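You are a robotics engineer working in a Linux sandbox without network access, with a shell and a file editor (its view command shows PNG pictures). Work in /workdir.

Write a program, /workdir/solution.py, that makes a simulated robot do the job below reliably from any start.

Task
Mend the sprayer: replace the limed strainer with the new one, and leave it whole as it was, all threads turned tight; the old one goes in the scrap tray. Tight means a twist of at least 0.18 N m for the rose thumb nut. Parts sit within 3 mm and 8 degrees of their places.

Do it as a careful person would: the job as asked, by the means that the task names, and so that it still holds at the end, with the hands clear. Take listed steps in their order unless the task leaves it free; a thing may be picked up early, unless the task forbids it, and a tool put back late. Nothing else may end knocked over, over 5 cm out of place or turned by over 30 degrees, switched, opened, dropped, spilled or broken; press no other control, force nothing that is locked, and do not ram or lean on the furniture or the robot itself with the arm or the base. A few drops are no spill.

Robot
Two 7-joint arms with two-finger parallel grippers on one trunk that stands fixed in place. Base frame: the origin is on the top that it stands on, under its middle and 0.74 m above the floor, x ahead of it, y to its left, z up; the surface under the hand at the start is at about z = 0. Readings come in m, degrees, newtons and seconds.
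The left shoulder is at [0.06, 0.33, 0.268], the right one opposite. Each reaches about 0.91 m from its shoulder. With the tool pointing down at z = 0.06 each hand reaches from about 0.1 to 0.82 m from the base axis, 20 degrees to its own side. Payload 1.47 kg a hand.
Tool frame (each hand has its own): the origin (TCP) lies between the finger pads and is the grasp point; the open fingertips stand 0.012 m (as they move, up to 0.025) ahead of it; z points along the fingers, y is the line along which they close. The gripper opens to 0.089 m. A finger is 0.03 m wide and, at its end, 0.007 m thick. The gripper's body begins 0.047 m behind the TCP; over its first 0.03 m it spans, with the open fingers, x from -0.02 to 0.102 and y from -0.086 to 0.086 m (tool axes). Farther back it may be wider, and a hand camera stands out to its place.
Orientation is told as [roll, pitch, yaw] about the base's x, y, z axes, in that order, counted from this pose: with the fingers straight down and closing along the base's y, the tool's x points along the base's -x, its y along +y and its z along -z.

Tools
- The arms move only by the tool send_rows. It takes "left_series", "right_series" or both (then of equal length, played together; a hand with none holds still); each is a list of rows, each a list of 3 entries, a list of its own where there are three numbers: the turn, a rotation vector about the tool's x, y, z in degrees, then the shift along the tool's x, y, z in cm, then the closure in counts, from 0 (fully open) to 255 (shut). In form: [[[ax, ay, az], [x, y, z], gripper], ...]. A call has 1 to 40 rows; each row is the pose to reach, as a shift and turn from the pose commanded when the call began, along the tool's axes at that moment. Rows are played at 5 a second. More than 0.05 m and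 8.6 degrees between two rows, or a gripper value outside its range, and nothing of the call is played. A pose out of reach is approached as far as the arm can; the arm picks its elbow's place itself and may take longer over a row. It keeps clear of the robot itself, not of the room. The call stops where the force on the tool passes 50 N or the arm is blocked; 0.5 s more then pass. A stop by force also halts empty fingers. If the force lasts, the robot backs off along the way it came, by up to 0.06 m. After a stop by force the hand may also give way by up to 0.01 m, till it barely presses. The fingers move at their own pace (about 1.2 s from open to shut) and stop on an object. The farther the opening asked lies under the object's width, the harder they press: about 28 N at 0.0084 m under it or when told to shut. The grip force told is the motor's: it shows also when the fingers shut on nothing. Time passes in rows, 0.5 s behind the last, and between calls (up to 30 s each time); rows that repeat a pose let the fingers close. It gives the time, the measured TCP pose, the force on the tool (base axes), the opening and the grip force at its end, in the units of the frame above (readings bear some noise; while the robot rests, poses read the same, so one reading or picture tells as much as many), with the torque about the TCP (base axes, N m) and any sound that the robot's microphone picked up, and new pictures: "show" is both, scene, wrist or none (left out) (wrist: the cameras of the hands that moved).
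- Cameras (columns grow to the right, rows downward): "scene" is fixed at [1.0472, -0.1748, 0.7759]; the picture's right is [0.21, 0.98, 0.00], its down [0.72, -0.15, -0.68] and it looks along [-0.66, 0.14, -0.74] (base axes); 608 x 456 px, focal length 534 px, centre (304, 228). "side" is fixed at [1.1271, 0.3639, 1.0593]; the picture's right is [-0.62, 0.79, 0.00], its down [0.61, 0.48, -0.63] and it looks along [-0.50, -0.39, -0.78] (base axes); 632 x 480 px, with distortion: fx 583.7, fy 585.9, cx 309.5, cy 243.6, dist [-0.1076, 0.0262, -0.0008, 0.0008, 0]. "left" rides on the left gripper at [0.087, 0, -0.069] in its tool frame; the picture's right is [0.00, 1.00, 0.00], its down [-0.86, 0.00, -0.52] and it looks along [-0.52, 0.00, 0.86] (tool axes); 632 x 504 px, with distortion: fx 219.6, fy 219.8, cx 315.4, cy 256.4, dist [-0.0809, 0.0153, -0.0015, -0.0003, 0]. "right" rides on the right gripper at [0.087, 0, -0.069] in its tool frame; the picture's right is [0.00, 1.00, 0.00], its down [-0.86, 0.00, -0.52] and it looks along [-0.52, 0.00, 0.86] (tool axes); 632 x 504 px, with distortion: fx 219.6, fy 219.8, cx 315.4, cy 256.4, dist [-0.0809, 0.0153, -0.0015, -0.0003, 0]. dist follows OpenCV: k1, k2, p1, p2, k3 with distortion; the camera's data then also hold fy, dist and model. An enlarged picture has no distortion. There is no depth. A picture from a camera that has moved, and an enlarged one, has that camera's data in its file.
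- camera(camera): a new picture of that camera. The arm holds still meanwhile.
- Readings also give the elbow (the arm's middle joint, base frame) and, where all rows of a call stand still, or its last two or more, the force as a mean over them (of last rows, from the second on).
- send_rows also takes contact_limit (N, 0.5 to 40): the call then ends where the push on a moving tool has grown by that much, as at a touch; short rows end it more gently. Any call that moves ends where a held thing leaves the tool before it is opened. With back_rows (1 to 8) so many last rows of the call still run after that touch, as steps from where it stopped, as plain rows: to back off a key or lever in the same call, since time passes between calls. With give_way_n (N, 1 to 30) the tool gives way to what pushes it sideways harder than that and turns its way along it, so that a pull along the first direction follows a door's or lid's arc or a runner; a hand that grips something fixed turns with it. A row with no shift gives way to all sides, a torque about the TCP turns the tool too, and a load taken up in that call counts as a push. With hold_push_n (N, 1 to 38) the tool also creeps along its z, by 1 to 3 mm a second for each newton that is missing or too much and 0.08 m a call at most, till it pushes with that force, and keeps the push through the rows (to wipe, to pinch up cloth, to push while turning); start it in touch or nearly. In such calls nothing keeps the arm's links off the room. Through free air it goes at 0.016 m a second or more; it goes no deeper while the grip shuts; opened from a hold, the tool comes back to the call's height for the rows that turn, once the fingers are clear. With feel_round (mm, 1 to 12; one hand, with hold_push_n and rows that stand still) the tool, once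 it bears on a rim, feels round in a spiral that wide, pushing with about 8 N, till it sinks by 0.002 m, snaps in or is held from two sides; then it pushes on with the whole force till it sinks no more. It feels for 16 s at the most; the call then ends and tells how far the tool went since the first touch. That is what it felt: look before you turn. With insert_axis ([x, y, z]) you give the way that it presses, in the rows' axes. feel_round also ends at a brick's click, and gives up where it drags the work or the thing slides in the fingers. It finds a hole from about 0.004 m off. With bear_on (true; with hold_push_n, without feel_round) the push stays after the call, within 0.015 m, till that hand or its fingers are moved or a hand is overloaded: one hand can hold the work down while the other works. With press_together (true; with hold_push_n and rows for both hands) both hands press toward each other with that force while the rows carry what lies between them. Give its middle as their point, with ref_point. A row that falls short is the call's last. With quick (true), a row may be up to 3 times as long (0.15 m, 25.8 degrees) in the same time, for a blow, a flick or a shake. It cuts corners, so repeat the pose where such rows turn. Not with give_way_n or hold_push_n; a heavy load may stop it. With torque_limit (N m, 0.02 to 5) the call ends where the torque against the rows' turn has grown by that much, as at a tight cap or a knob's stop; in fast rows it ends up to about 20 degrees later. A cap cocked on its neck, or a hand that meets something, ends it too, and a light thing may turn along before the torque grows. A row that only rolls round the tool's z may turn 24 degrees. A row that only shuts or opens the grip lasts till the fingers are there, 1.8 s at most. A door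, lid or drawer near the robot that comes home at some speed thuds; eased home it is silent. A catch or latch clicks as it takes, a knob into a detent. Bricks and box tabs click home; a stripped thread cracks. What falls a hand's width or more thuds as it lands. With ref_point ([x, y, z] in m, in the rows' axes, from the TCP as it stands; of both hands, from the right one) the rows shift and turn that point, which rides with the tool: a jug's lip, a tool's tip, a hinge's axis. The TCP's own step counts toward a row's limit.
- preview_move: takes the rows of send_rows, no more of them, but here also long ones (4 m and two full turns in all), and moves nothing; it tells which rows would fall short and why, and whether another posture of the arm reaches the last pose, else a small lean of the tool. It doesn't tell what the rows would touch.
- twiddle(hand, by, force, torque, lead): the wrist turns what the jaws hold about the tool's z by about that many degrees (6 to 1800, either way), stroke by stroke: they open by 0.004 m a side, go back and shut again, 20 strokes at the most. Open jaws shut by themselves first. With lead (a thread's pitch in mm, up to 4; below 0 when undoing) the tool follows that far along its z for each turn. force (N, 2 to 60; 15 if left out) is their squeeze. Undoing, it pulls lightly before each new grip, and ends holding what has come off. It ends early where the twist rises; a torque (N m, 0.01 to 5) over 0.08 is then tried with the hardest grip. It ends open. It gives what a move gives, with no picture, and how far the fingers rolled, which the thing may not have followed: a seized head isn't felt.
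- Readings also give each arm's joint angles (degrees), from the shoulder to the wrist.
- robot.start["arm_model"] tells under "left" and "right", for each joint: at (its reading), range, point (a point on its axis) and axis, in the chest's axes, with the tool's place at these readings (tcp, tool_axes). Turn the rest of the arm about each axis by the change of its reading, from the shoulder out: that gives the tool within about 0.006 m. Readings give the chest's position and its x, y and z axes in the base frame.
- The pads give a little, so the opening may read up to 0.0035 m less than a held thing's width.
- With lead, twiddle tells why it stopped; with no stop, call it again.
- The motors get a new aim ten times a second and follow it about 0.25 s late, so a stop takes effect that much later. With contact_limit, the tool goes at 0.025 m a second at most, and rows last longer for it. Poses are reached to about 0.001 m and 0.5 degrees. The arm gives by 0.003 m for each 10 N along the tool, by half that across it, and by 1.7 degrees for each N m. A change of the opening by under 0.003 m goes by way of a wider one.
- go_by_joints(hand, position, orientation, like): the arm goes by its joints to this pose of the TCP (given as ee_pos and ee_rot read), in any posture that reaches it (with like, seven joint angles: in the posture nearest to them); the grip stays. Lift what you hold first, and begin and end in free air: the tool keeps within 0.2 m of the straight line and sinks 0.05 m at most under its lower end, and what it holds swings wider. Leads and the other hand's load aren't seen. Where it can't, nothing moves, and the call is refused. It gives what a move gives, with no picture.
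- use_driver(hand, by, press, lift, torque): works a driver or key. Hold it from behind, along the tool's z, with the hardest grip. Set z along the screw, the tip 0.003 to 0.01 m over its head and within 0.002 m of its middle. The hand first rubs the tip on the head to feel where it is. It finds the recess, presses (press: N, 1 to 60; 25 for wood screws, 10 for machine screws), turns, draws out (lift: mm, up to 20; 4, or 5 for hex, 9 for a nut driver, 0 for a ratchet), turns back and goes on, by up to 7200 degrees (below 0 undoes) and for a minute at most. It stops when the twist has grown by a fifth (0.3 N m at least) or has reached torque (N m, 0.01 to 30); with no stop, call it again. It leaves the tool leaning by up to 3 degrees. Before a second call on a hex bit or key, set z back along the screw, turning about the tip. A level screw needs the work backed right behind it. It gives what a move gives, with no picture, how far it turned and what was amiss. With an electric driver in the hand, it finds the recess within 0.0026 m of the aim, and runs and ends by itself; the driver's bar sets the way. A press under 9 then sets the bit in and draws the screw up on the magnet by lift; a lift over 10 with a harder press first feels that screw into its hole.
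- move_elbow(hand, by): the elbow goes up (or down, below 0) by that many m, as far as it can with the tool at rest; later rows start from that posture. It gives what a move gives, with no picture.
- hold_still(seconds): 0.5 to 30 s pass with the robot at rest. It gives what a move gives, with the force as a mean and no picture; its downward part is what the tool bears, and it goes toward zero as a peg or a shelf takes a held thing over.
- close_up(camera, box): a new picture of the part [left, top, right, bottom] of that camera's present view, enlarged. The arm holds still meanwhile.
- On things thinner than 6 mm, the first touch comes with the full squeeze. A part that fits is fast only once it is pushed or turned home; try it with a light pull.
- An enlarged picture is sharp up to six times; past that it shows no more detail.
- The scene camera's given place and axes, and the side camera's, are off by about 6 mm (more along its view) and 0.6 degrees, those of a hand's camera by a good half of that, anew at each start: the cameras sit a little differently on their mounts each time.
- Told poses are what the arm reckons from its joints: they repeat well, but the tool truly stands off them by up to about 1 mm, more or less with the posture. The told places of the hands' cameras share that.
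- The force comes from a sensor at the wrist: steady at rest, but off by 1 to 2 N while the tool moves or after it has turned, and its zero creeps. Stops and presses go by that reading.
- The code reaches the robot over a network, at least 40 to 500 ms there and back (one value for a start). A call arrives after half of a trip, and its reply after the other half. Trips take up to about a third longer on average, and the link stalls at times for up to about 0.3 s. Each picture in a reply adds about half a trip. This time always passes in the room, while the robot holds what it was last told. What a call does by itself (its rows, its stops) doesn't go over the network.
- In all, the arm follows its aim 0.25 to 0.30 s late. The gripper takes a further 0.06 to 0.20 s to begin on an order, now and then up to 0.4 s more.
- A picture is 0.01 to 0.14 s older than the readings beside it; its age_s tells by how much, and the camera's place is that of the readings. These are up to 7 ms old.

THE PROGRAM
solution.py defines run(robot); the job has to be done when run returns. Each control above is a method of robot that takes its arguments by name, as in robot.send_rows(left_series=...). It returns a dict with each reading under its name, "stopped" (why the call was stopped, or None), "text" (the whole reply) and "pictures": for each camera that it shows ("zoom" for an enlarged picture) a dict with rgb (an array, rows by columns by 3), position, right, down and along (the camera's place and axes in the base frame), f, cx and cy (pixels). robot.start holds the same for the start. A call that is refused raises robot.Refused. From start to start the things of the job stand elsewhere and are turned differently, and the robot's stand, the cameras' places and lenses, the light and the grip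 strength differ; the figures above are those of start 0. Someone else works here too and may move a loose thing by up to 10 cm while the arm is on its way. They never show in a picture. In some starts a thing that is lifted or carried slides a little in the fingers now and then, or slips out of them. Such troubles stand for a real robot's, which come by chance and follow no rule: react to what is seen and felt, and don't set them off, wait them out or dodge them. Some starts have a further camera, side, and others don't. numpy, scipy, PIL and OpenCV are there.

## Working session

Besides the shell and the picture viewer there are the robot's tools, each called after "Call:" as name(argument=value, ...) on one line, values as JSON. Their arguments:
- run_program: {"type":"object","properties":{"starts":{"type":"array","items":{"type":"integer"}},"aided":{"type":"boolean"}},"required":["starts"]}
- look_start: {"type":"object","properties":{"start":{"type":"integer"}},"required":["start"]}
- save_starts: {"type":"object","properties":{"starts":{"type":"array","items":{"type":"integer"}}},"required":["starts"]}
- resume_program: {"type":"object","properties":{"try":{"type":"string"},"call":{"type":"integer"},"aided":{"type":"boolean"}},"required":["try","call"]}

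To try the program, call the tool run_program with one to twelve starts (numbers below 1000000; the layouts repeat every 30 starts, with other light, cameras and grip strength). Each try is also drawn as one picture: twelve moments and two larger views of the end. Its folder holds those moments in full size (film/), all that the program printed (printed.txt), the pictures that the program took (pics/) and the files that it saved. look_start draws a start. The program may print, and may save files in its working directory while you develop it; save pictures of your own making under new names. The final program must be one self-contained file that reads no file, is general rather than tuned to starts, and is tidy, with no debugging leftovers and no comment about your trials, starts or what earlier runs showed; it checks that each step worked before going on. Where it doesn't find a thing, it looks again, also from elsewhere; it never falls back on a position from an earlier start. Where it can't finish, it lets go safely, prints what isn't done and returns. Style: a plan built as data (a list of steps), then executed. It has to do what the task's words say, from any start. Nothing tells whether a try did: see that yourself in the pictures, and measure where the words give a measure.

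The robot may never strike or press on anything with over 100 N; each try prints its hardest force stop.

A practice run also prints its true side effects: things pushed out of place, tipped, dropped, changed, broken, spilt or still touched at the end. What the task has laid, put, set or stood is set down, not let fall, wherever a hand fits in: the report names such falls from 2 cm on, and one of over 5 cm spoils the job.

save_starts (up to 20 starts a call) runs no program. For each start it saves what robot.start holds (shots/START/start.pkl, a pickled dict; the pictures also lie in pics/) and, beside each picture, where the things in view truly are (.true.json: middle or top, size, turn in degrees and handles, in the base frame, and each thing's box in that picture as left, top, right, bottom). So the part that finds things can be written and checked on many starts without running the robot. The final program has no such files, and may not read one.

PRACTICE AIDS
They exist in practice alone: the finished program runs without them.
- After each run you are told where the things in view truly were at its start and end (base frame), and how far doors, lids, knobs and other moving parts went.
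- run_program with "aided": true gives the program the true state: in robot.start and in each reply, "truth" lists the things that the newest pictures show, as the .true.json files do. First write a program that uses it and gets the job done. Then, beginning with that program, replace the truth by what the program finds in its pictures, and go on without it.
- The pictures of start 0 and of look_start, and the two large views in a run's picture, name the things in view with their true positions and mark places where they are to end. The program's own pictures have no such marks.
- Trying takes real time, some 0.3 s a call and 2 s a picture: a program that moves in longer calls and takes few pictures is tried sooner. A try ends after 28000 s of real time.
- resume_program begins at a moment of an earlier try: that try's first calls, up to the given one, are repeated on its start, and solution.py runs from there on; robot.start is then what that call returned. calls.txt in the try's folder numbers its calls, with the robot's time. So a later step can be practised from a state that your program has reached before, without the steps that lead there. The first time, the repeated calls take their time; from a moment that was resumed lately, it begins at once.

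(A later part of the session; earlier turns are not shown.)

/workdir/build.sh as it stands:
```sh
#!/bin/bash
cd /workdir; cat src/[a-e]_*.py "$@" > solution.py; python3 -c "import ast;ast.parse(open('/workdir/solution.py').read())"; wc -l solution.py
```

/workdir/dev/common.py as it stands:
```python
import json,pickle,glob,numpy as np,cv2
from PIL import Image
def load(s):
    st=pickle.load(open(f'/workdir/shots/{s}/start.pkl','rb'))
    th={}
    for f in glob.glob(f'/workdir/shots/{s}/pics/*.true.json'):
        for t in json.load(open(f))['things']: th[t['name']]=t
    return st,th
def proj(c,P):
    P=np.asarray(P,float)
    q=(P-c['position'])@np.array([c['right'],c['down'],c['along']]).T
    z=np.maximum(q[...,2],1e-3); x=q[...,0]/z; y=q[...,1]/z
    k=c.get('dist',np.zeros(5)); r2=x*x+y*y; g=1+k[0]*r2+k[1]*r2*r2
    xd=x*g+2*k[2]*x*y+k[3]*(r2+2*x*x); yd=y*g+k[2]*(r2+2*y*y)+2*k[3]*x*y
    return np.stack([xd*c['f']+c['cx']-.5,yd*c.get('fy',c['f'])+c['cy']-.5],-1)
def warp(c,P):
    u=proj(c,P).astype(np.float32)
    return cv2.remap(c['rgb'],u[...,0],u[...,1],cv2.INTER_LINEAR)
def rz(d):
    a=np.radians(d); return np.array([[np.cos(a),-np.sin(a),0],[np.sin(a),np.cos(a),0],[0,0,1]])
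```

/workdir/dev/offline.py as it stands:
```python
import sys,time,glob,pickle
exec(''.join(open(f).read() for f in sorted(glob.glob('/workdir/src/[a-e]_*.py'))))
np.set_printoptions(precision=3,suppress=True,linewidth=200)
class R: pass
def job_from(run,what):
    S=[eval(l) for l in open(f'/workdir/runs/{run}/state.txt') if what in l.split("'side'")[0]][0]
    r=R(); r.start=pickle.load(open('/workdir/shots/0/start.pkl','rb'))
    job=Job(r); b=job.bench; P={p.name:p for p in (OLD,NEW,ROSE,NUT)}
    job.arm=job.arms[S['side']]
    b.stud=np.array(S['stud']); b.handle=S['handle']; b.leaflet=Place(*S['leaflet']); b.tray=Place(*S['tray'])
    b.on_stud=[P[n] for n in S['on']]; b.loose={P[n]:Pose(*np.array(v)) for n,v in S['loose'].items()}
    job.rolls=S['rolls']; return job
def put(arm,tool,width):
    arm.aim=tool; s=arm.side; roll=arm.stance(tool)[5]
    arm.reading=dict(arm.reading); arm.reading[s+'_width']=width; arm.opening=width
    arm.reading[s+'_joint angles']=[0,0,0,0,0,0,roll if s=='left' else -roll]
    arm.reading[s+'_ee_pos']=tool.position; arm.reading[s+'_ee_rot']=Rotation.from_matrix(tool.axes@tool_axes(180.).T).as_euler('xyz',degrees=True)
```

```bash
cd /workdir && cat src/c_bench.py; cat dev/t_mock.py; cat dev/ed.py; cat lg
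```

```text
# ------------------------------------------------------------------ the bench

WALL = 0.54     # from the stud to the wall that runs behind the sprayer's bolted-down jig
SHOULDERS = {"left": np.array([0.06, 0.33, 0.268]), "right": np.array([0.06, -0.33, 0.268])}


class Block(NamedTuple):
    """An obstacle that stands on the bench: a rectangle, widened by a margin."""
    place: Place
    middle: tuple
    half: tuple
    margin: float
    top: float

    def beside(self, points):
        out = np.abs(seen_from(self.place, points)[..., :2] - self.middle) - self.half
        return np.linalg.norm(np.maximum(out, 0), axis=-1) + np.minimum(out.max(-1), 0) - self.margin

    def distance(self, points):
        beside, above = self.beside(points), points[..., 2] - self.top
        return np.hypot(np.maximum(beside, 0), np.maximum(above, 0)) + np.minimum(np.maximum(beside, above), 0)


def post(point, radius, top):
    return Block(Place(point[0], point[1], 0.0), (0, 0), (0, 0), radius, top)


ROBOT_BODY = [Block(Place(0, 0, 0), (-0.08, 0), (0.07, 0), 0.025, 1.0),
              Block(Place(0, 0, 0), (-0.025, 0), (0.05, 0), 0.042, 0.12),
              *(post(shoulder, 0.065, 0.2) for shoulder in SHOULDERS.values())]


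@dataclass
class Bench:
    """What is known about where everything is."""
    stud: np.ndarray = None         # the point on the bench under the stud
    handle: float = None            # yaw of the sprayer's handle
    leaflet: Place = None
    tray: Place = None
    on_stud: list = field(default_factory=lambda: [OLD, ROSE, NUT])
    loose: dict = field(default_factory=dict)

    def along_handle(self, middle, half, top):
        return Block(Place(*self.stud[:2], self.handle), middle, half, 0, top)

    def wall(self):
        """The wall behind the bench, which leaves room at least for the arms' own bases."""
        shoulders = seen_from(Place(*self.stud[:2], self.handle), list(SHOULDERS.values()))
        return self.along_handle((0, max(WALL, shoulders[:, 1].max() + 0.165) + 1), (3, 1), 3)

    def stack(self):
        """The sprayer's head and what is on its stud."""
        tops = [(0.03, OLD.seat)] + [(part.radius, part.seat + part.height) for part in self.on_stud]
        return [post(self.stud, *top) for top in tops]

    def floors(self):
        """The raised surfaces on which a part can rest."""
        found = self.stack()
        if self.handle is not None:
            found.append(self.along_handle((0.075, 0), (0.125, 0.06), PLATE_TOP))
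        if self.tray is not None:
            found.append(Block(self.tray, (0, 0), TRAY_HALF, 0, TRAY_FLOOR))
        return found

    def floor(self, point, reach=0.0):
        """Height of the highest surface under a point, or within reach of it."""
        return max([block.top for block in self.floors() if block.beside(point) < reach and block.top < point[2]],
                   default=0.0)

    def in_tray(self, point):
        return bool(np.all(np.abs(seen_from(self.tray, point)[:2]) < TRAY_HALF))

    def blocks(self, skip):
        found = list(ROBOT_BODY)
        if self.stud is not None:
            found.append(post(self.stud, STUD.radius, STUD_TOP))
            found += [block._replace(top=block.top - 0.003) for block in self.stack()]
        if self.handle is not None:
            found += [self.along_handle((0.04, -0.007), (0.018, 0.021), 0.07),
                      self.along_handle((0.127, -0.01), (0.083, 0.036), 0.075), self.wall()]
        if self.tray is not None:
            a, b = TRAY_HALF
            for sign in (-1, 1):
                found.append(Block(self.tray, (sign * (a - 0.002), 0), (0, b), 0.002, TRAY_TOP))
                found.append(Block(self.tray, (0, sign * (b - 0.002)), (a, 0), 0.002, TRAY_TOP))
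        return found + [post(pose.centre, part.radius + 0.002, pose.centre[2] + part.radius)
                        for part, pose in self.loose.items() if part is not skip]

    def distance(self, points, skip=None):
        """From each point to the nearest thing that stands on the bench."""
        distances = [block.distance(points) for block in self.blocks(skip)]
        if self.leaflet is not None:
            local = seen_from(self.leaflet, points)
            front = local @ unit(np.array([0, -LEAFLET_TOP, LEAFLET_LEAN]))
            back = (local - [0, LEAFLET_DEPTH, 0]) @ unit(np.array([0, LEAFLET_TOP, LEAFLET_DEPTH - LEAFLET_LEAN]))
            section = np.max([front, back, local[..., 2] - LEAFLET_TOP], 0)
            end = np.abs(local[..., 0]) - LEAFLET_WIDTH / 2
            distances.append(np.where(end > 0, np.hypot(end, np.maximum(section, 0)), section) - 0.01)
        return np.min(distances, 0)
import sys; sys.path.insert(0,'dev')
from common import load
exec(open('dev/offline.py').read())
import copy
def follow(arm,tools): put(arm,tools[-1],arm.width if arm.load else arm.opening)
Arm.follow=follow; Arm.reaches=lambda a,t:True; Arm.raise_elbow=lambda a:None
Arm.set_opening=lambda a,o:put(a,a.aim,o)
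_routes=Arm.routes; cnt=[0]
def routes(a,s,e):
    for k,r in enumerate(_routes(a,s,e)): cnt[0]+=1; yield r
Arm.routes=routes
def seq(j,rng,moved):
    b=j.bench; j.choose_arm(); yield 'approach'; j.approach(); arm=j.arm
    def move(p,r):
        for _ in range(50):
            q=np.array(p,float); q[:2]+=heading(rng.uniform(0,360))[:2]*rng.uniform(.03,.1)
            t=b.tray; l=b.loose; b.loose={}
            if r>0.05: b.tray=None
            ok=b.distance(at_height(q,.005))>r and min(f.beside(q) for f in b.floors())>r
            b.tray=t; b.loose=l
            if ok: return q
        return np.array(p,float)
    def lift(part,pose,tool,h):
        put(arm,tool,2*part.radius); j.note_load(part,pose); put(arm,tool.shifted((h-pose.centre[2]+part.foot)*UP),2*part.radius)
    def down(part):
        c=j.load_pose().centre; b.loose[part]=Pose(at_height(c,b.floor(c)+part.foot),UP); arm.load=None
        t=arm.aim.shifted(-0.045*UP); put(arm,t.shifted(HOVER*unit(UP-t.axes[:,2])),opening_for(part))
    lift(NUT,Pose(b.stud+(ROSE_TOP+NUT.foot)*UP,UP),j.at_nut(arm,j.rolls[1]),.143); b.on_stud.remove(NUT)
    yield 'nut aside'; j.carry_over(j.free_spots(NUT)); down(NUT)
    for part in (ROSE,OLD):
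        yield 'take '+part.name; pose=Pose(j.seated(part),UP)
        g=j.hover_for(part,j.grasps(arm,part,pose,part.seat,0 if part is ROSE else j.tray_tilt(arm)[0]),0.06)
        if part is ROSE: j.stud_tilt=g.tilt
        lift(part,pose,g.tool,.143); b.on_stud.remove(part)
        if part is OLD and moved=='tray': b.tray=Place(*move(b.tray,.07))
        yield 'lay '+part.name; j.carry_over(j.free_spots(part) if part is ROSE else j.tray_spots()); down(part)
    for part in (NEW,ROSE,NUT):
        if moved==part: b.loose[part]=Pose(move(b.loose[part].centre,part.radius+.005),UP)
        tilt=0 if part is NUT else j.stud_tilt
        for k in range(3):
            yield f'pick {part.name} {b.loose[part].centre}'; pose=b.loose[part]; g=j.hover_for(part,j.grasps(arm,part,pose,None,tilt)); b.loose.pop(part)
            lift(part,pose,g.tool,.03)
            if j.sits_square(tilt): break
            yield 'regrip '+part.name; j.carry_over(j.free_spots(part)); down(part)
        else: raise Setback('never square')
        yield 'mount '+part.name; j.carry_to_stud(); arm.load=None; b.on_stud.append(part); put(arm,arm.aim,opening_for(part))
    yield 'straddle'; assert arm.travel(j.over_nut(np.mean(j.rolls),0.165),opening=opening_for(NUT))
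for s in map(int,sys.argv[2:]):
    st,th=load(s); r=R(); r.start=st; leaf=None; worst=(0,'')
    for k in range(int(sys.argv[1])):
        rng=np.random.default_rng(s*100+k); j=Job(r); b=j.bench
        b.stud=at_height(th['spray rose']['centre'],0); b.handle=th['spray rose']['yaw']+90+rng.normal(0,1.5)
        G=th['gun scrap']; b.tray=Place(*(G['top'][:2]+rng.normal(0,.004,2)),G['yaw'])
        leaf=leaf or find_leaflet(j.overviews,b.stud)[0]; b.leaflet=Place(*(leaf+rng.normal(0,(.005,.005,1))))
        b.loose[NEW]=Pose(np.array(th['new strainer']['centre']),UP)
        moved=(None,'tray',NEW,ROSE,NUT,'tray',NEW)[k%7]; what=None
        try:
            for w in seq(j,rng,moved):
                worst=max(worst,(cnt[0],str(what))); cnt[0]=0; what=w
        except (Setback,AssertionError) as e: print('FAIL',s,k,j.arm.side,what,e,np.array(b.tray) if moved=='tray' else '',flush=True); cnt[0]=0
    print(s,j.arm.side,worst,flush=True)
H,V,B,A,J=[f'/workdir/src/{n}.py' for n in ('a_head','b_vision','c_bench','d_arm','e_job')]
def sub(f,a,b,n=1):
    s=open(f).read(); assert s.count(a)>=1,(f,a); assert n==0 or s.count(a)==n,(s.count(a),a); open(f,'w').write(s.replace(a,b))
def cut(f,a,z,b):
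    """replace from a up to (not including) z"""
    s=open(f).read(); i=s.index(a); j=s.index(z,i+1) if z else len(s); open(f,'w').write(s[:i]+b+s[j:])
#!/bin/bash
# lg run from to : compact log by call number
awk -v a=${2:-0} -v b=${3:-99999} '{n=substr($1,2)+0; if(n>=a&&n<=b)print}' /workdir/runs/$1/log.txt | sed -e "${Q:+b}" -e 's/ q \[[^]]*\]//' | sed -e 's/, / /g' -e "s/'//g" -e 's/  */ /g' -e 's/\b0\.\([0-9]\)/.\1/g' | cut -c1-${W:-200}
```

```bash
cd /workdir && cat dev/offline.py; cat src/b_vision.py
```

```text
import sys,time,glob,pickle
exec(''.join(open(f).read() for f in sorted(glob.glob('/workdir/src/[a-e]_*.py'))))
np.set_printoptions(precision=3,suppress=True,linewidth=200)
class R: pass
def job_from(run,what):
    S=[eval(l) for l in open(f'/workdir/runs/{run}/state.txt') if what in l.split("'side'")[0]][0]
    r=R(); r.start=pickle.load(open('/workdir/shots/0/start.pkl','rb'))
    job=Job(r); b=job.bench; P={p.name:p for p in (OLD,NEW,ROSE,NUT)}
    job.arm=job.arms[S['side']]
    b.stud=np.array(S['stud']); b.handle=S['handle']; b.leaflet=Place(*S['leaflet']); b.tray=Place(*S['tray'])
    b.on_stud=[P[n] for n in S['on']]; b.loose={P[n]:Pose(*np.array(v)) for n,v in S['loose'].items()}
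    job.rolls=S['rolls']; return job
def put(arm,tool,width):
    arm.aim=tool; s=arm.side; roll=arm.stance(tool)[5]
    arm.reading=dict(arm.reading); arm.reading[s+'_width']=width; arm.opening=width
    arm.reading[s+'_joint angles']=[0,0,0,0,0,0,roll if s=='left' else -roll]
    arm.reading[s+'_ee_pos']=tool.position; arm.reading[s+'_ee_rot']=Rotation.from_matrix(tool.axes@tool_axes(180.).T).as_euler('xyz',degrees=True)


# --------------------------------------------------------------------- seeing

def ramp(values, start, width):
    return np.clip((values - start) / width + 0.5, 0, 1)


def blurred(image, sigma):
    return cv2.GaussianBlur(image, (0, 0), max(float(sigma), 0.3))


def white_balance(rgb):
    """Channel gains that make the grey things in a picture neutral."""
    image = rgb.astype(np.float32) / 255
    _, saturation, value = cv2.split(cv2.cvtColor(image, cv2.COLOR_RGB2HSV))
    greys = image[(saturation < 0.25) & (value > 0.2) & (value < 0.95)]
    if len(greys) < 1000:
        return np.ones(3, np.float32)
    return 1 / np.median(greys / greys.mean(1, keepdims=True), 0)


class View:
    """A picture with its camera. mount corrects the camera's told place and axes."""

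    def __init__(self, camera, picture, gains, mount):
        told = np.array([picture["right"], picture["down"], picture["along"]], float).T
        self.camera = camera
        self.origin = picture["position"] + told @ mount[:3]
        self.axes = told @ rotation(mount[3:])
        self.focal = np.array([picture["f"], picture.get("fy", picture["f"])])
        self.middle = np.array([picture["cx"], picture["cy"]]) - 0.5
        self.distortion = picture.get("dist", np.zeros(5))
        self.image = picture["rgb"].astype(np.float32) * (gains / 255).astype(np.float32)
        self.size = np.array(self.image.shape[1::-1])
        self._tints, self._edges = {}, {}

    def project(self, points):
        x, y, z = np.moveaxis((points - self.origin) @ self.axes, -1, 0)
        x, y = x / np.maximum(z, 1e-3), y / np.maximum(z, 1e-3)
        k1, k2, p1, p2, _ = self.distortion
        r2 = x * x + y * y
        if k1 or k2:
            gain = 1 + r2 * (k1 + k2 * r2)
            x, y = (x * gain + 2 * p1 * x * y + p2 * (r2 + 2 * x * x),
                    y * gain + 2 * p2 * x * y + p1 * (r2 + 2 * y * y))
        pixels = np.stack([x, y], -1) * self.focal + self.middle
        return np.where(((z > 0.01) & (r2 < 5))[..., None], pixels, -1000.0)

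    def scale(self, point):
        """Pixels per metre at a point."""
        return self.focal[0] / np.linalg.norm(point - self.origin)

    def onto_height(self, point, z):
        """Slides a point along its line of sight to a known height."""
        ray = point - self.origin
        return self.origin + ray * (z - self.origin[2]) / ray[2]

    @cached_property
    def unhidden(self):
        """Zero where the robot's mast stands in the picture, else one."""
        mask = np.ones(self.image.shape[:2], np.float32)
        for *centre, radius in MAST_BALLS:
            cv2.circle(mask, self.project(centre).astype(int).tolist(), int(radius * self.scale(centre)), 0, -1)
        return mask

    @cached_property
    def hsv(self):
        return cv2.split(cv2.cvtColor(blurred(self.image, 0.8), cv2.COLOR_RGB2HSV))

    def tint(self, colour, glancing=False):
        """For each pixel, how much it has that colour, from 0 to 1."""
        if (colour, glancing) not in self._tints:
            hue, saturation, value = self.hsv
            low, high, faint, pale, deep = COLOURS[colour]
            self._tints[colour, glancing] = (
                ramp(np.abs(wrap(hue - (low + high) / 2)), (high - low) / 2, -6) * ramp(value, 0.09, 0.06)
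                * ramp(saturation, faint if glancing else pale, 0.1) * ramp(saturation, deep, -0.1))
        return self._tints[colour, glancing]

    @cached_property
    def _edge_field(self):
        """Edge strength, evened out locally, times (cos, sin) of twice the normal's angle."""
        logs = np.log(blurred(self.image, 1.3) + 0.08)
        grey = logs.mean(2, keepdims=True)
        layers = np.concatenate([grey, 1.5 * (logs - grey)], 2)
        dx, dy = (cv2.Sobel(layers, cv2.CV_32F, *order) / 8 for order in ((1, 0), (0, 1)))
        xx, yy, xy = (dx * dx).sum(2), (dy * dy).sum(2), (dx * dy).sum(2)
        strength = np.sqrt(xx + yy) + 1e-6
        grain = 0.005 + 2.5 * np.median(strength)
        peak = cv2.dilate(strength, np.ones((7, 7), np.uint8))
        weight = 1 / (peak ** 2 + grain ** 2)
        return np.stack([(xx - yy) * weight, 2 * xy * weight], -1).astype(np.float32)

    def edges(self, sigma):
        """The edge field, spread over about sigma pixels."""
        sigma = max(1, round(sigma))
        if sigma not in self._edges:
            self._edges[sigma] = blurred(self._edge_field, sigma) * float(np.hypot(1, sigma / 1.5))
        return self._edges[sigma]


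def sample(image, pixels):
    """Bilinear values of an image at an array of pixels; zero outside it."""
    flat = pixels.reshape(-1, 2).astype(np.float32)
    padded = np.concatenate([flat, np.zeros((-len(flat) % 512, 2), np.float32)])
    values = cv2.remap(image, padded.reshape(-1, 512, 2), None, cv2.INTER_LINEAR)
    return values.reshape(len(padded), -1)[:len(flat)].reshape(pixels.shape[:-1] + image.shape[2:])


@cache
def outline(part):
    """A part's edges and its coloured skin: points, tangents and the normals of the adjoining faces.

    They are given about its waist, with x toward the camera and z on its axis.
    """
    def arc(radius, depth, angles, slopes=(0, 0), fan=1.0):
        angles, slopes = np.asarray(angles, float), np.radians(slopes) * np.sign(part.waist - depth)
        normals = np.cos(slopes)[:, None] * heading(fan * angles)[:, None] + np.outer(np.sin(slopes), UP)
        return radius * heading(angles) + (part.waist - depth) * UP, heading(angles + 90), normals

    depths, rims = np.linspace(part.bands[0], part.bands[-1], 12)[1:-1], (part.bands[0], part.bands[-1])
    edges = [arc(radius, depth, range(0, 360, 18), (90, 90)) for radius, depth in part.rings]
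    edges += [arc(part.radius, depth, range(0, 360, 10), (0, 45 * (depth in rims)))
              for depth in part.bands if part is not STUD]
    edges += [arc(part.radius, depth, (-84, 84), fan=0.0) for depth in depths]
    skin = [arc(part.radius, depth, spread(60, 20)) for depth in depths[::3]]
    skin += [arc(radius - 0.0025, depth, range(0, 360, 15), (90, 90)) for radius, depth in part.rings
             if radius > 0.6 * part.radius and (part is not ROSE or depth > 0)]
    return [[np.concatenate(column) for column in zip(*arcs)] for arcs in (edges, skin)]


def match(view, part, poses, slack):
    """How well the edges and the colour agree with poses (rows of centre and axis)."""
    centres, axes = poses[:, :3], unit(poses[:, 3:])
    sight = view.origin - centres
    across = unit(np.cross(axes, sight) + 1e-9)
    frames = np.stack([np.cross(across, axes), across, axes], 1)
    eye = np.sum(frames * sight[:, None], 2)

    def pixels(points):
        return view.project(centres[:, None] + points @ frames)

    def visible_mean(values, points, normals, if_hidden):
        facing = np.max([eye @ face.T - np.sum(points * face, 1) for face in normals.swapaxes(0, 1)], 0)
        weights = ramp(facing / np.linalg.norm(eye, axis=1, keepdims=True), 0.12, 0.12)
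        return ((weights * values).sum(1) + 2 * if_hidden) / (weights.sum(1) + 2)

    (points, tangents, normals), (skin, _, skin_normals) = outline(part)
    places = pixels(points)
    u, v = np.moveaxis(unit(pixels(points + 1e-4 * tangents) - places), -1, 0)
    found = sample(view.edges(slack * view.scale(np.round(centres.mean(0), 2))), places)
    along = np.tanh(found[..., 0] * (v * v - u * u) - found[..., 1] * 2 * u * v)
    return (visible_mean(along, points, normals, 0.0),
            visible_mean(sample(view.tint(part.colour, glancing=True), pixels(skin)), skin, skin_normals, 0.5))


class Fit(NamedTuple):
    pose: Pose
    edge: float
    colour: float

    @property
    def good(self):
        return self.edge > 0.25 and self.colour > 0.15

    @property
    def clear(self):
        return self.good and self.edge > 0.3

    @property
    def sure(self):
        return self.good and self.edge > 0.42

    @property
    def merit(self):
        return self.edge + 0.3 * min(self.colour, 0.3)


def refine(view, part, pose, shifts, turns):
    """Fits a part's outline near a pose, free along shifts and about turns (None: any lean)."""
    if turns is None:
        turns = np.linalg.svd(pose.axis[None])[2][1:]
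    shifts, turns = np.reshape(shifts, (-1, 3)), np.reshape(turns, (-1, 3))
    top = pose.centre + part.waist * pose.axis

    def poses(values):
        axes = unit(pose.axis + np.cross(values[:, len(shifts):] @ turns, pose.axis))
        return np.hstack([top + values[:, :len(shifts)] @ shifts - part.waist * axes, axes])

    values = np.zeros(len(shifts) + len(turns))
    for slack, step in ((0.0008, 0.001), (0.0003, 0.0004), (0.00012, 0.0002)):
        steps = [step] * len(shifts) + [step / part.radius] * len(turns)
        values, _ = climb(lambda v: match(view, part, poses(v), slack)[0], values, steps, 1)
    found = poses(values[None])
    edge, colour = match(view, part, found, 0.0002)
    return Fit(Pose(found[0, :3], found[0, 3:]), float(edge[0]), float(colour[0]))


def fit_part(view, part, guesses, shifts=LEVEL, turns=()):
    """The best fit that the most promising of many guessed poses lead to."""
    edge, colour = in_batches(lambda poses: match(view, part, poses, 0.001), guesses)
    # Glare can bleach a top face, so one of the rankings asks for little colour.
    starts = {k for enough in (1, 0.2) for k in np.argsort(-edge - 0.5 * np.minimum(colour, enough))[:3]}
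    fits = [refine(view, part, Pose(*np.split(guesses[k], 2)), shifts, turns) for k in starts]
    return max(fits, key=lambda fit: fit.merit)


def guesses_round(centre, axis, reach, step=0.002):
    """Poses on a level grid round a centre."""
    centres = centre + grid(spread(reach, step), spread(reach, step), [0.0])
    return np.hstack([centres, np.broadcast_to(axis, centres.shape)])


def fit_upright(view, part, centre, reach):
    """Fits a part that stands upright at a known height."""
    return fit_part(view, part, guesses_round(centre, UP, reach, min(0.002, reach / 4)))


def fit_resting(view, part, near, reach, floor):
    """Fits a loose part near a point, whether it stands, lies, leans or is upside down."""
    def guesses(leans, yaw_step):
        axes = [tool_axes(yaw, 180 - lean)[:, 2] for lean in leans for yaw in np.arange(0.0, 360, yaw_step)]
        return np.vstack([guesses_round(view.onto_height(near, floor + part.below(axis[2])), axis, reach, reach / 8)
                          for axis in axes])

    fits = [fit_upright(view, part, view.onto_height(near, floor + part.foot), reach)]
    if not fits[0].sure:
        fits.append(fit_part(view, part, guesses([90], 15), turns=UP))
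        if not part.two_way:
            fits.append(fit_part(view, part, guesses([180], 360)))
    best = max(fits, key=lambda fit: fit.merit)
    if best.sure:
        return best
    leans = (20, 45, 70) if part.two_way else (20, 45, 70, 115, 155)
    leaning = fit_part(view, part, guesses(leans, 30), [*LEVEL, 3 * unit(near - view.origin)], None)
    return leaning if leaning.merit > best.merit + 0.05 else best


def fit_held(view, part, expected, axes):
    """Fits a part between the pads of a tool with these axes, where it may have slid or swung."""
    x, y, z = axes.T
    sight = unit(expected.centre - view.origin)
    moves = grid(spread(0.012, 0.002), spread(0.016, 0.002), spread(48, 8))
    guesses = np.hstack([expected.centre + moves[:, :2] @ [x, z],
                         rotation(np.outer(moves[:, 2], y)) @ expected.axis])
    moved = fit_part(view, part, guesses, [np.cross(sight, y), y, 3 * sight], y)
    unmoved = refine(view, part, expected, [np.cross(expected.axis, y), y], ())
    near = np.linalg.norm(unmoved.pose.centre - expected.centre) < 0.002
    return unmoved if unmoved.edge > (0.85 if near else 1) * moved.edge else moved


def behind_leaflet(leaflet, origin, points):
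    """Which points the leaflet's sheet hides from a camera."""
    eye, ends = seen_from(leaflet, origin), seen_from(leaflet, points)
    normal = np.array([0, -LEAFLET_TOP, LEAFLET_LEAN])
    with np.errstate(divide="ignore", invalid="ignore"):
        share = (eye @ normal) / ((eye - ends) @ normal)
        hit = eye + (ends - eye) * share[..., None]
    return ((share > 0) & (share < 1.05) & (np.abs(hit[..., 0]) < LEAFLET_WIDTH / 2 + 0.015)
            & (hit[..., 2] > 0.02) & (hit[..., 2] < LEAFLET_TOP + 0.01))


def sightings(views, colour, radius, height, leaflet=None):
    """Places where blobs of a colour and size show: (point, views that show it), best first."""
    cell = 0.004
    xs, ys = np.arange(-0.35, 1.05, cell), np.arange(-0.9, 0.9, cell)
    points = grid(xs, ys, [height]).reshape(len(xs), len(ys), 3)
    answers = []
    for view in views:
        tint = sample(view.tint(colour), view.project(points))
        if leaflet is not None:
            tint[behind_leaflet(leaflet, view.origin, points)] = 0
        blob = blurred(tint, 0.7 * radius / cell) - 1.2 * blurred(tint, 2.2 * radius / cell)
        answers.append(blurred(cv2.dilate(np.clip(blob, 0, 1), np.ones((5, 5), np.uint8)), 2))
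    total, found = np.sum(answers, 0), []
    while len(found) < 5 and total.max() > 0.06:
        index = np.unravel_index(np.argmax(total), total.shape)
        order = np.argsort([-answer[index] for answer in answers])
        found.append((points[index], [views[k] for k in order if answers[k][index] > 0.03]))
        total[np.linalg.norm(points - points[index], axis=-1) < 0.04 + radius] = 0
    return found


def find_handle(views, axis):
    """The yaw at which the sprayer's black handle leaves its head."""
    yaws = np.arange(-180.0, 180.0, 2.0)
    places = grid([axis[0]], [axis[1]], yaws)
    spine = placed(places, grid(np.linspace(0.06, 0.17, 12), spread(0.008, 0.008), [0.056]))
    darkness = np.zeros(len(yaws))
    for view in views:
        value = view.hsv[2]
        dark = ramp(value / np.median(value), 0.45, -0.3) * ramp(view.hsv[1], 0.4, -0.1) * view.unhidden
        seen = sample(dark, view.project(spine)).mean(1)
        darkness += seen - 0.5 * (np.roll(seen, 12) + np.roll(seen, -12))
    return float(yaws[np.argmax(darkness)]), float(darkness.max())


def find_leaflet(views, near):
    """The middle of the leaflet's front edge, by its print, and how well that agrees."""
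    def scorer(shrink):
        ink = cv2.resize(LEAFLET_INK, None, fx=1 / shrink, fy=1 / shrink, interpolation=cv2.INTER_AREA)
        up, across = ((np.arange(n) + 0.5) / n for n in ink.shape)
        up, across = grid(1 - up, across - 0.5).T
        sheet = np.stack([across * LEAFLET_WIDTH, up * LEAFLET_LEAN, up * LEAFLET_TOP], 1)
        shades = [-np.log(0.1 + blurred(view.image.mean(2), 0.006 * shrink * view.scale(near)))
                  for view in views]

        def score(places):
            points, total = placed(places, sheet), np.zeros(len(places))
            normals = unit(LEAFLET_LEAN * UP + LEAFLET_TOP * heading(places[:, 2] - 90))
            for view, shade in zip(views, shades):
                rows = np.sum(unit(view.origin - points.mean(1)) * normals, 1) > 0.2
                if rows.any():
                    pixels = view.project(points[rows])
                    weights = sample(view.unhidden, pixels)
                    count = weights.sum(1, keepdims=True) + 1e-6
                    a, b = (weights * (v - (weights * v).sum(1, keepdims=True) / count)
                            for v in (sample(shade, pixels), ink.ravel()))
                    agreement = (a * b).sum(1) / np.sqrt(((a * a).sum(1) + 0.1) * (b * b).sum(1) + 1e-6)
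                    total[rows] += np.maximum(agreement, 0) ** 3 * weights.mean(1)
            return total
        return score

    places = grid(near[0] + spread(0.45, 0.025), near[1] + spread(0.45, 0.025), np.arange(0, 360, 10.0))
    coarse, fine = scorer(2), scorer(1)
    starts = [climb(coarse, start, (0.012, 0.012, 5), 1)[0] for start in best_of(coarse, places, 12)]
    place, value = max((climb(fine, start, (0.008, 0.008, 3), 2) for start in starts), key=lambda r: r[1])
    return Place(*place), value


def fit_tray(view, near):
    """The tray's place near a point, and how well its red outline on the grey bench agrees."""
    red = blurred(view.tint("red"), 0.0015 * view.scale(near))
    gaudy = ramp(view.hsv[1], 0.35, 0.1)

    def along_border(image, places, margin, z):
        a, b, t = TRAY_HALF[0] + margin, TRAY_HALF[1] + margin, spread(0.8, 0.2)
        border = np.concatenate([grid(a * t, [-b, b], [z]), grid([-a, a], b * t, [z])])
        return sample(image, view.project(placed(places, border)))

    def score(places):
        rim = along_border(red, places, -0.004, TRAY_TOP)
        outside = np.minimum(along_border(red, places, 0.005, TRAY_TOP), along_border(red, places, 0.005, 0))
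        return (rim - outside).mean(1) - np.maximum(along_border(gaudy, places, 0.04, 0).mean(1) - 0.3, 0)

    places = grid(near[0] + spread(0.06, 0.006), near[1] + spread(0.06, 0.006), np.arange(0, 180, 10.0))
    place, value = max((climb(score, start, (0.003, 0.003, 4), 2) for start in best_of(score, places, 4)),
                       key=lambda result: result[1])
    return Place(*place), value


def solve_mount(views, points, height):
    """How a hand camera sits off its told place, from views of one point at a known height.

    Gives the correction, the point and the largest disagreement that is left.
    """
    rows, sides = [np.diag([1 / 0.004] * 3 + [1 / 0.4] * 3 + [0, 0])], [np.zeros(8)]
    for view, point in zip(views, points):
        ray = unit(point - view.origin)
        weight = (np.eye(3) - 0.75 * np.outer(ray, ray)) / 0.0002
        turning = np.radians(np.cross(view.axes.T, point - view.origin).T)
        rows.append(weight @ np.hstack([view.axes, turning, -np.eye(3)[:, :2]]))
        sides.append(weight @ (height * UP - point))
    matrix, side = np.vstack(rows), np.concatenate(sides)
    answer = np.linalg.lstsq(matrix, side, rcond=None)[0]
    return answer[:6], at_height(answer[6:], height), 0.0002 * np.abs(matrix @ answer - side)[8:].max()


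class Eyes:
    """Takes pictures, and keeps what is known about each camera."""

    def __init__(self, robot, arms):
        self.robot, self.arms = robot, arms
        self.first = robot.start["pictures"]
        self.gains = {name: white_balance(picture["rgb"]) for name, picture in self.first.items()}
        self.mounts = {name: np.zeros(6) for name in self.first}
        self.first_tools = {side: arm.tool for side, arm in arms.items()}

    def on_tool(self, camera):
        """The told place of a hand's camera in its tool's frame."""
        return self.first_tools[camera].inward(self.first[camera]["position"])

    def shoot(self, camera, box=None):
        """A new picture. A hand's camera is placed by the readings of its settled arm."""
        arm = self.arms.get(camera)
        if arm:
            arm.settle()
        reply = self.robot.close_up(camera=camera, box=box) if box else self.robot.camera(camera=camera)
        picture = reply["pictures"]["zoom" if box else camera]
        return dict(picture, position=arm.tool.outward(self.on_tool(camera))) if arm else picture

    def view(self, camera, picture):
        return View(camera, picture, self.gains[camera], self.mounts[camera])

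    def first_views(self):
        return [self.view(camera, picture) for camera, picture in self.first.items()]

    def look(self, camera):
        return self.view(camera, self.shoot(camera))

    def zoom(self, camera, point, reach):
        """An enlarged picture that shows about that far round a point."""
        wide = self.view(camera, self.first[camera])
        if camera in self.arms:
            point = self.first_tools[camera].outward(self.arms[camera].tool.inward(point))
        sight = unit(point - wide.origin)
        across = unit(np.cross(sight, wide.axes[:, 1]))
        ring = reach * heading(np.arange(0, 360, 45))[:, :2] @ [across, np.cross(sight, across)]
        pixels = wide.project(point + ring)
        low = np.clip(pixels.min(0), 0, wide.size - 24)
        high = np.clip(pixels.max(0), low + 24, wide.size)
        return self.view(camera, self.shoot(camera, [*low.tolist(), *high.tolist()]))
```

```bash
cd /workdir && sed -i "s/arm.reading\[s+'_width'\]=width; arm.opening=width/arm.reading[s+'_width']=width; arm.reading[s+'_finger_force']=25; arm.opening=width/" dev/offline.py && ./build.sh dev/dbg.py && nproc && (for g in "0 1 2 3 4" "5 6 7 8 9" "10 11 12 13 14" "15 16 17 18 19"; do (OMP_NUM_THREADS=1 timeout 1500 python3 dev/t_mock.py 14 $g > /tmp/mock_${g%% *}.txt 2>&1 &) ; done); echo started
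```

```text
2009 solution.py
2
started
```

Call:
run_program(starts=[77,107,90,91,92,94], aided=true)

```text
start 77: the program ran to its end; ended at 556 s after 339 calls; force stops 0; side effects: none; picture: runs/023_start77/film.png
truly, at the start (base frame, m): new strainer middle [0.302, 0.221, 0.011], turned 31.0 degrees; spray rose middle [0.247, 0.177, 0.092], turned 135.0 degrees; rose thumb nut middle [0.247, 0.177, 0.116], turned 135.0 degrees; gun scrap top [0.093, -0.145, 0.004], turned -123.0 degrees; leaflet middle [0.493, 0.047, 0.133], turned -148.0 degrees
truly, at the end (base frame, m): spray rose middle [0.248, 0.177, 0.092], turned 135.0 degrees; rose thumb nut middle [0.247, 0.177, 0.116], turned 58.0 degrees; limed strainer middle [0.095, -0.143, 0.015], turned 44.0 degrees; gun scrap top [0.093, -0.145, 0.004], turned -123.0 degrees; leaflet middle [0.493, 0.047, 0.133], turned -148.0 degrees
Setback while trying to put the thumb nut back: the thumb nut left the fingers.
The thumb nut is down on the rose, turned to 0.26 N m.
cpu 23

start 107: the program ran to its end; ended at 528 s after 260 calls; force stops 0; side effects: none; picture: runs/023_start107/film.png
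truly, at the start (base frame, m): new strainer middle [0.302, 0.221, 0.011], turned 31.0 degrees; spray rose middle [0.248, 0.177, 0.092], turned 135.0 degrees; rose thumb nut middle [0.248, 0.177, 0.116], turned 135.0 degrees; gun scrap top [0.093, -0.145, 0.004], turned -123.0 degrees; leaflet middle [0.493, 0.047, 0.133], turned -148.0 degrees
truly, at the end (base frame, m): new strainer middle [0.248, 0.177, 0.092], turned 16.0 degrees; spray rose middle [0.248, 0.177, 0.092], turned 135.0 degrees; rose thumb nut middle [0.248, 0.177, 0.116], turned 28.0 degrees; limed strainer middle [0.097, -0.147, 0.015], turned -1.0 degrees; gun scrap top [0.093, -0.145, 0.004], turned -123.0 degrees; leaflet middle [0.493, 0.047, 0.133], turned -148.0 degrees
The thumb nut is down on the rose, turned to 0.29 N m.
cpu 15

start 90: the program ran to its end; ended at 400 s after 268 calls; force stops 0; side effects: none; picture: runs/023_start90/film.png
truly, at the start (base frame, m): new strainer middle [0.265, 0.057, 0.011], turned 170.0 degrees; spray rose middle [0.4, -0.05, 0.092], turned -90.0 degrees; rose thumb nut middle [0.4, -0.05, 0.116], turned -90.0 degrees; gun scrap top [0.675, -0.04, 0.004], turned -4.0 degrees; leaflet middle [0.544, 0.205, 0.133], turned 13.0 degrees
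truly, at the end (base frame, m): new strainer middle [0.399, -0.05, 0.092], turned 140.0 degrees; spray rose middle [0.399, -0.05, 0.092], turned -105.0 degrees; rose thumb nut middle [0.4, -0.05, 0.116], turned 156.0 degrees; limed strainer middle [0.672, -0.039, 0.015], turned -104.0 degrees; gun scrap top [0.675, -0.04, 0.004], turned -4.0 degrees; leaflet middle [0.544, 0.205, 0.133], turned 13.0 degrees; scrap tray middle [0.675, -0.04, 0.014], turned -4.0 degrees
The thumb nut is down on the rose, turned to 0.27 N m.
cpu 18

start 91: the program ran to its end; ended at 539 s after 280 calls; force stops 0; side effects: none; picture: runs/023_start91/film.png
truly, at the start (base frame, m): new strainer middle [0.843, -0.002, 0.011], turned -98.0 degrees; spray rose middle [0.6, 0.05, 0.092], turned 90.0 degrees; rose thumb nut middle [0.6, 0.05, 0.116], turned 90.0 degrees; gun scrap top [0.243, 0.124, 0.004], turned 163.0 degrees; leaflet middle [0.462, -0.145, 0.133], turned 176.0 degrees; scrap tray middle [0.243, 0.124, 0.014], turned 163.0 degrees
truly, at the end (base frame, m): new strainer middle [0.601, 0.05, 0.092], turned -158.0 degrees; spray rose middle [0.6, 0.049, 0.092], turned 90.0 degrees; rose thumb nut middle [0.6, 0.05, 0.116], turned -14.0 degrees; limed strainer middle [0.252, 0.126, 0.015], turned 48.0 degrees; gun scrap top [0.243, 0.124, 0.004], turned 163.0 degrees; leaflet middle [0.462, -0.145, 0.133], turned 176.0 degrees; scrap tray middle [0.243, 0.124, 0.014], turned 163.0 degrees
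The thumb nut is down on the rose, turned to 0.28 N m.
cpu 19

start 92: the program ran to its end; ended at 422 s after 270 calls; force stops 0; side effects: none; picture: runs/023_start92/film.png
truly, at the start (base frame, m): new strainer middle [0.276, -0.047, 0.011], turned 39.0 degrees; spray rose middle [0.4, -0.05, 0.092], turned -90.0 degrees; rose thumb nut middle [0.4, -0.05, 0.116], turned -90.0 degrees; gun scrap top [0.709, -0.055, 0.004], turned -15.0 degrees; leaflet middle [0.354, 0.133, 0.133], turned 5.0 degrees
truly, at the end (base frame, m): new strainer middle [0.401, -0.05, 0.092], turned 24.0 degrees; spray rose middle [0.4, -0.049, 0.092], turned -90.0 degrees; rose thumb nut middle [0.4, -0.05, 0.116], turned 161.0 degrees; limed strainer middle [0.705, -0.054, 0.015], turned 164.0 degrees; gun scrap top [0.709, -0.055, 0.004], turned -15.0 degrees; leaflet middle [0.354, 0.133, 0.133], turned 5.0 degrees; scrap tray middle [0.709, -0.055, 0.014], turned -15.0 degrees
The thumb nut is down on the rose, turned to 0.31 N m.
cpu 23

start 94: the program ran to its end; ended at 652 s after 383 calls; force stops 0; side effects: none; picture: runs/023_start94/film.png
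truly, at the start (base frame, m): new strainer middle [0.246, 0.141, 0.011], turned -67.0 degrees; spray rose middle [0.2, 0.05, 0.092], turned -180.0 degrees; rose thumb nut middle [0.2, 0.05, 0.116], turned -180.0 degrees; gun scrap top [0.254, -0.271, 0.004], turned -76.0 degrees; leaflet middle [0.496, 0.052, 0.133], turned -100.0 degrees; scrap tray middle [0.254, -0.271, 0.014], turned -76.0 degrees
truly, at the end (base frame, m): spray rose middle [0.2, 0.051, 0.092], turned 165.0 degrees; rose thumb nut middle [0.2, 0.05, 0.116], turned 170.0 degrees; limed strainer middle [0.251, -0.269, 0.015], turned 171.0 degrees; gun scrap top [0.254, -0.271, 0.004], turned -76.0 degrees; leaflet middle [0.496, 0.052, 0.133], turned -100.0 degrees
Setback while trying to lift the rose off and lay it aside: the rose did not come down on its place.
Setback while trying to put the new strainer on the stud: the fingers did not get hold of the new strainer.
Setback while trying to put the thumb nut back: the thumb nut left the fingers.
The thumb nut is down on the rose, turned to 0.29 N m.
cpu 39
```

```bash
cd /workdir && ls runs/023_start90; cat /tmp/mock_*.txt | cut -c1-200; cat dev/dbg.py | head -100
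```

```text
calls.txt
cases.pkl
film
film.png
log.txt
pics
printed.txt
solution.py
state.txt
0 right (7, 'pick new strainer [0.265 0.057 0.011]')
FAIL 1 2 left pick new strainer [ 0.897 -0.046  0.011] the hand cannot get at the new strainer 
1 left (6, 'pick new strainer [0.881 0.051 0.011]')
FAIL 2 9 right pick new strainer [ 0.28  -0.127  0.011] the hand cannot get at the new strainer 
2 right (5, 'take rose')
3 left (5, 'pick new strainer [0.725 0.104 0.011]')
4 left (29, 'pick new strainer [0.246 0.141 0.011]')
10 left (5, 'take rose')
11 left (10, 'pick new strainer [0.706 0.039 0.011]')
12 right (5, 'pick new strainer [0.338 0.016 0.011]')
13 right (28, 'pick rose [ 0.11  -0.12   0.017]')
14 right (5, 'take rose')
15 left (5, 'pick new strainer [0.808 0.094 0.011]')
16 right (5, 'pick new strainer [ 0.336 -0.07   0.011]')
FAIL 17 9 left pick new strainer [0.396 0.239 0.011] the hand cannot get at the new strainer 
17 left (34, 'pick new strainer [0.3   0.307 0.011]')
18 right (4, 'pick thumb nut [ 0.316 -0.16   0.01 ]')
19 left (4, 'take rose')
5 left (4, 'pick thumb nut [0.505 0.207 0.01 ]')
6 right (13, 'pick new strainer [ 0.214 -0.248  0.011]')
7 left (5, 'pick new strainer [0.709 0.056 0.011]')
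8 right (26, 'mount rose')
9 right (6, 'pick rose [ 0.458 -0.004  0.017]')


# ---- development wrapper (not part of the final program)
import time as _time, pickle as _pickle, functools as _ft, re as _re, os as _os
np.set_printoptions(precision=4, suppress=True, linewidth=200)
_S={'n':0,'truth':{},'t':0,'pic':None}
def _log(*a):
    with open('log.txt','a') as f: print(f"[{_S['n']} {_S['t']}]",*a,file=f)
def _short(l):
    l=_re.sub(r'stopped in row (\d+) \(\w+ hand\): the force on the tool changed by as much as was asked.*',r'STOP\1',l)
    return _re.sub(r'stopped in row (\d+) \(\w+ hand\): the torque grew by the amount asked.*',r'TORQ\1',l)
class _Proxy:
    def __init__(s,r): s._r=r; s.start=r.start; s.Refused=r.Refused; s.h='right'
    def __getattr__(s,name):
        f=getattr(s._r,name)
        def call(**kw):
            try: rep=f(**kw)
            except Exception as e:
                _log('REFUSED',name,e); raise
            _S['n']+=1; _S['t']=rep.get('time',_S['t'])
            if name in('send_rows','hold_still','go_by_joints','move_elbow'):
                if name=='send_rows': s.h='left' if 'left_series' in kw else 'right'
                if 'hand' in kw: s.h=kw['hand']
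                h=s.h
                for l in rep['text'].split('\n'):
                    if _re.search('leant|thud|crack|struck|bump',l): _print('!!',_S['n'],l)
                extra=[_short(l) for l in rep['text'].split('\n') if not l.startswith(('left_','right_','left joints allow','right joints allow','chest','time','hardest','stops so'))]
                _log(' ',h[0],len(kw[h+'_series']) if name=='send_rows' else name[:4],*[f'{k[:7]}={v}' for k,v in kw.items() if 'series' not in k and k not in('insert_axis','seconds')],rep[h+'_ee_pos'],rep[h+'_ee_rot'],'F',rep[h+'_force'],'Mz',rep[h+'_moment'][2],'w',rep[h+'_width'],rep[h+'_finger_force'],'q',[round(q) for q in rep[h+'_joint angles']],*extra)
            elif name=='preview_move' and 'every row' not in rep['text']: _log('  preview',rep['text'][-200:])
            elif name in('camera','close_up') and _re.search('thud|sound|click|crack',rep['text']): _log('  pic text',rep['text'])
            if rep.get('truth'):
                tr={t['name']:(t['centre'],t.get('tilt'),t.get('yaw')) for t in rep['truth'] if 'centre' in t}
                ch={k:v for k,v in tr.items() if _S['truth'].get(k)!=v}
                if ch: _log('     TRUTH',ch)
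                _S['truth'].update(tr)
            return {k:v for k,v in rep.items() if k!='truth'}
        return call
def _fmt(x):
    if isinstance(x,Part): return x.name
    if isinstance(x,Fit): return f"Fit({x.pose.centre} {x.pose.axis.round(2)} e={x.edge:.2f} c={x.colour:.2f})"
    if isinstance(x,View): return x.camera
    if isinstance(x,(bool,np.bool_,float,int,str,type(None))): return str(round(x,4) if isinstance(x,float) else x)
    if isinstance(x,np.ndarray) and x.size<8: return str(x)
    if isinstance(x,tuple) and not isinstance(x,Tool): return '('+' '.join(_fmt(v) for v in x)+')'
    return ''
_vinit=View.__init__
def _vi(self,camera,picture,gains,mount):
    _vinit(self,camera,picture,gains,mount); self._src=(camera,picture,gains,np.array(mount))
View.__init__=_vi
def _plain(v):
    if isinstance(v,View):
        c,p,g,m=v._src; return ('view',c,dict(p,rgb=cv2.imencode('.png',p['rgb'])[1]),g,m)
    if isinstance(v,Part): return ('part',v.name)
    if isinstance(v,Pose): return ('pose',*v)
    return v
_depth=[0]
def _wrap(f,name):
    @_ft.wraps(f)
    def g(*a,**k):
        top=name in _FITS and not _depth[0]
        if name in _FITS: _depth[0]+=1
        t=_time.process_time()
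        try: r=f(*a,**k)
        finally:
            if name in _FITS: _depth[0]-=1
        if top:
            with open('cases.pkl','ab') as fh: _pickle.dump(dict(n=_S['n'],f=name,args=[_plain(v) for v in a],truth=dict(_S['truth'])),fh)
        if top or name not in _FITS:
            _log(name,*[_fmt(v) for v in a if isinstance(v,(Part,View))],'->',_fmt(r),(_fmt(a[0].arm.load.pose) if name=='inspect_load' else _fmt(a[0].bench.stud) if name in('gauge','is_on_stud') else a[0].arm.side if name=='choose_arm' else _fmt(a[0].bench.tray) if name=='spot_tray' else ''),f'{_time.process_time()-t:.1f}s')
        return r
    return g
_FITS=('fit_part','fit_upright','fit_resting','fit_held','refine')
for _n in _FITS+('find_leaflet','find_handle','solve_mount'): globals()[_n]=_wrap(globals()[_n],_n)
for _n in ('choose_arm','hover_for','inspect_load','is_on_stud','slide_on','nut_height','tray_tilt','tray_has_moved','spot_tray'):
    if hasattr(Job,_n): setattr(Job,_n,_wrap(getattr(Job,_n),_n))
_print=print
def print(*a,**k):
    if 'file' not in k: _log('###',*a)
    if 'file' in k or not str(a[0]).startswith('Done'): _print(*a,**k)
_carry=carry_out
def carry_out(step,job,troubles):
    r=_carry(step,job,troubles)
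    with open('state.txt','a') as f:
        b=job.bench; L=lambda v:None if v is None else np.asarray(v).tolist()
        _print(repr(dict(n=_S['n'],what=step.what,side=job.arm.side,stud=L(b.stud),handle=b.handle,leaflet=L(b.leaflet),tray=L(b.tray),on=[p.name for p in b.on_stud],loose={p.name:L(v) for p,v in b.loose.items()},mount=L(job.eyes.mounts[job.arm.side]),rolls=L(job.rolls),opening=job.arm.opening,gains={k:L(v) for k,v in job.eyes.gains.items()})),file=f)
    return r
_run=run
def run(robot):
    t=_time.process_time()
    _run(_Proxy(robot))
    print('cpu',round(_time.process_time()-t))
```

```bash
cd /workdir && cat runs/023_start94/printed.txt; cut -c1-420 runs/023_start90/state.txt | sed -n '5p;8p'; grep -n "STEP\|Setback" runs/023_start94/log.txt | head -30
```

```text
Setback while trying to lift the rose off and lay it aside: the rose did not come down on its place.
Setback while trying to put the new strainer on the stud: the fingers did not get hold of the new strainer.
Setback while trying to put the thumb nut back: the thumb nut left the fingers.
The thumb nut is down on the rose, turned to 0.29 N m.
cpu 39
{'n': 115, 'what': 'lift the rose off and lay it aside', 'side': 'right', 'stud': [0.3999978234254575, -0.05034015980184318, 0.0], 'handle': 0.0, 'leaflet': [0.5646000000000007, 0.11250000000000075, 13.25], 'tray': [0.6572500000000008, -0.03674999999999924, -3.0], 'on': ['limed strainer'], 'loose': {'new strainer': [[0.2640426143638697, 0.05768206262367676, 0.01100000000000001], [0.0, 0.0, 1.0]], 'thumb nut': [[0.279
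{'n': 187, 'what': 'put the rose back', 'side': 'right', 'stud': [0.40009782342545747, -0.05024015980184318, 0.0], 'handle': 0.0, 'leaflet': [0.5646000000000007, 0.11250000000000075, 13.25], 'tray': [0.673000000000001, -0.039249999999999285, -4.0], 'on': ['new strainer', 'rose'], 'loose': {'thumb nut': [[0.2797447422154482, -0.05042790874351298, 0.010399999999999993], [0.0, 0.0, 1.0]], 'limed strainer': [[0.672707638
148:[118 218.2] ### Setback while trying to lift the rose off and lay it aside: the rose did not come down on its place.
224:[172 307.9] ### Setback while trying to put the new strainer on the stud: the fingers did not get hold of the new strainer.
314:[241 407.5] ### Setback while trying to put the thumb nut back: the thumb nut left the fingers.
```

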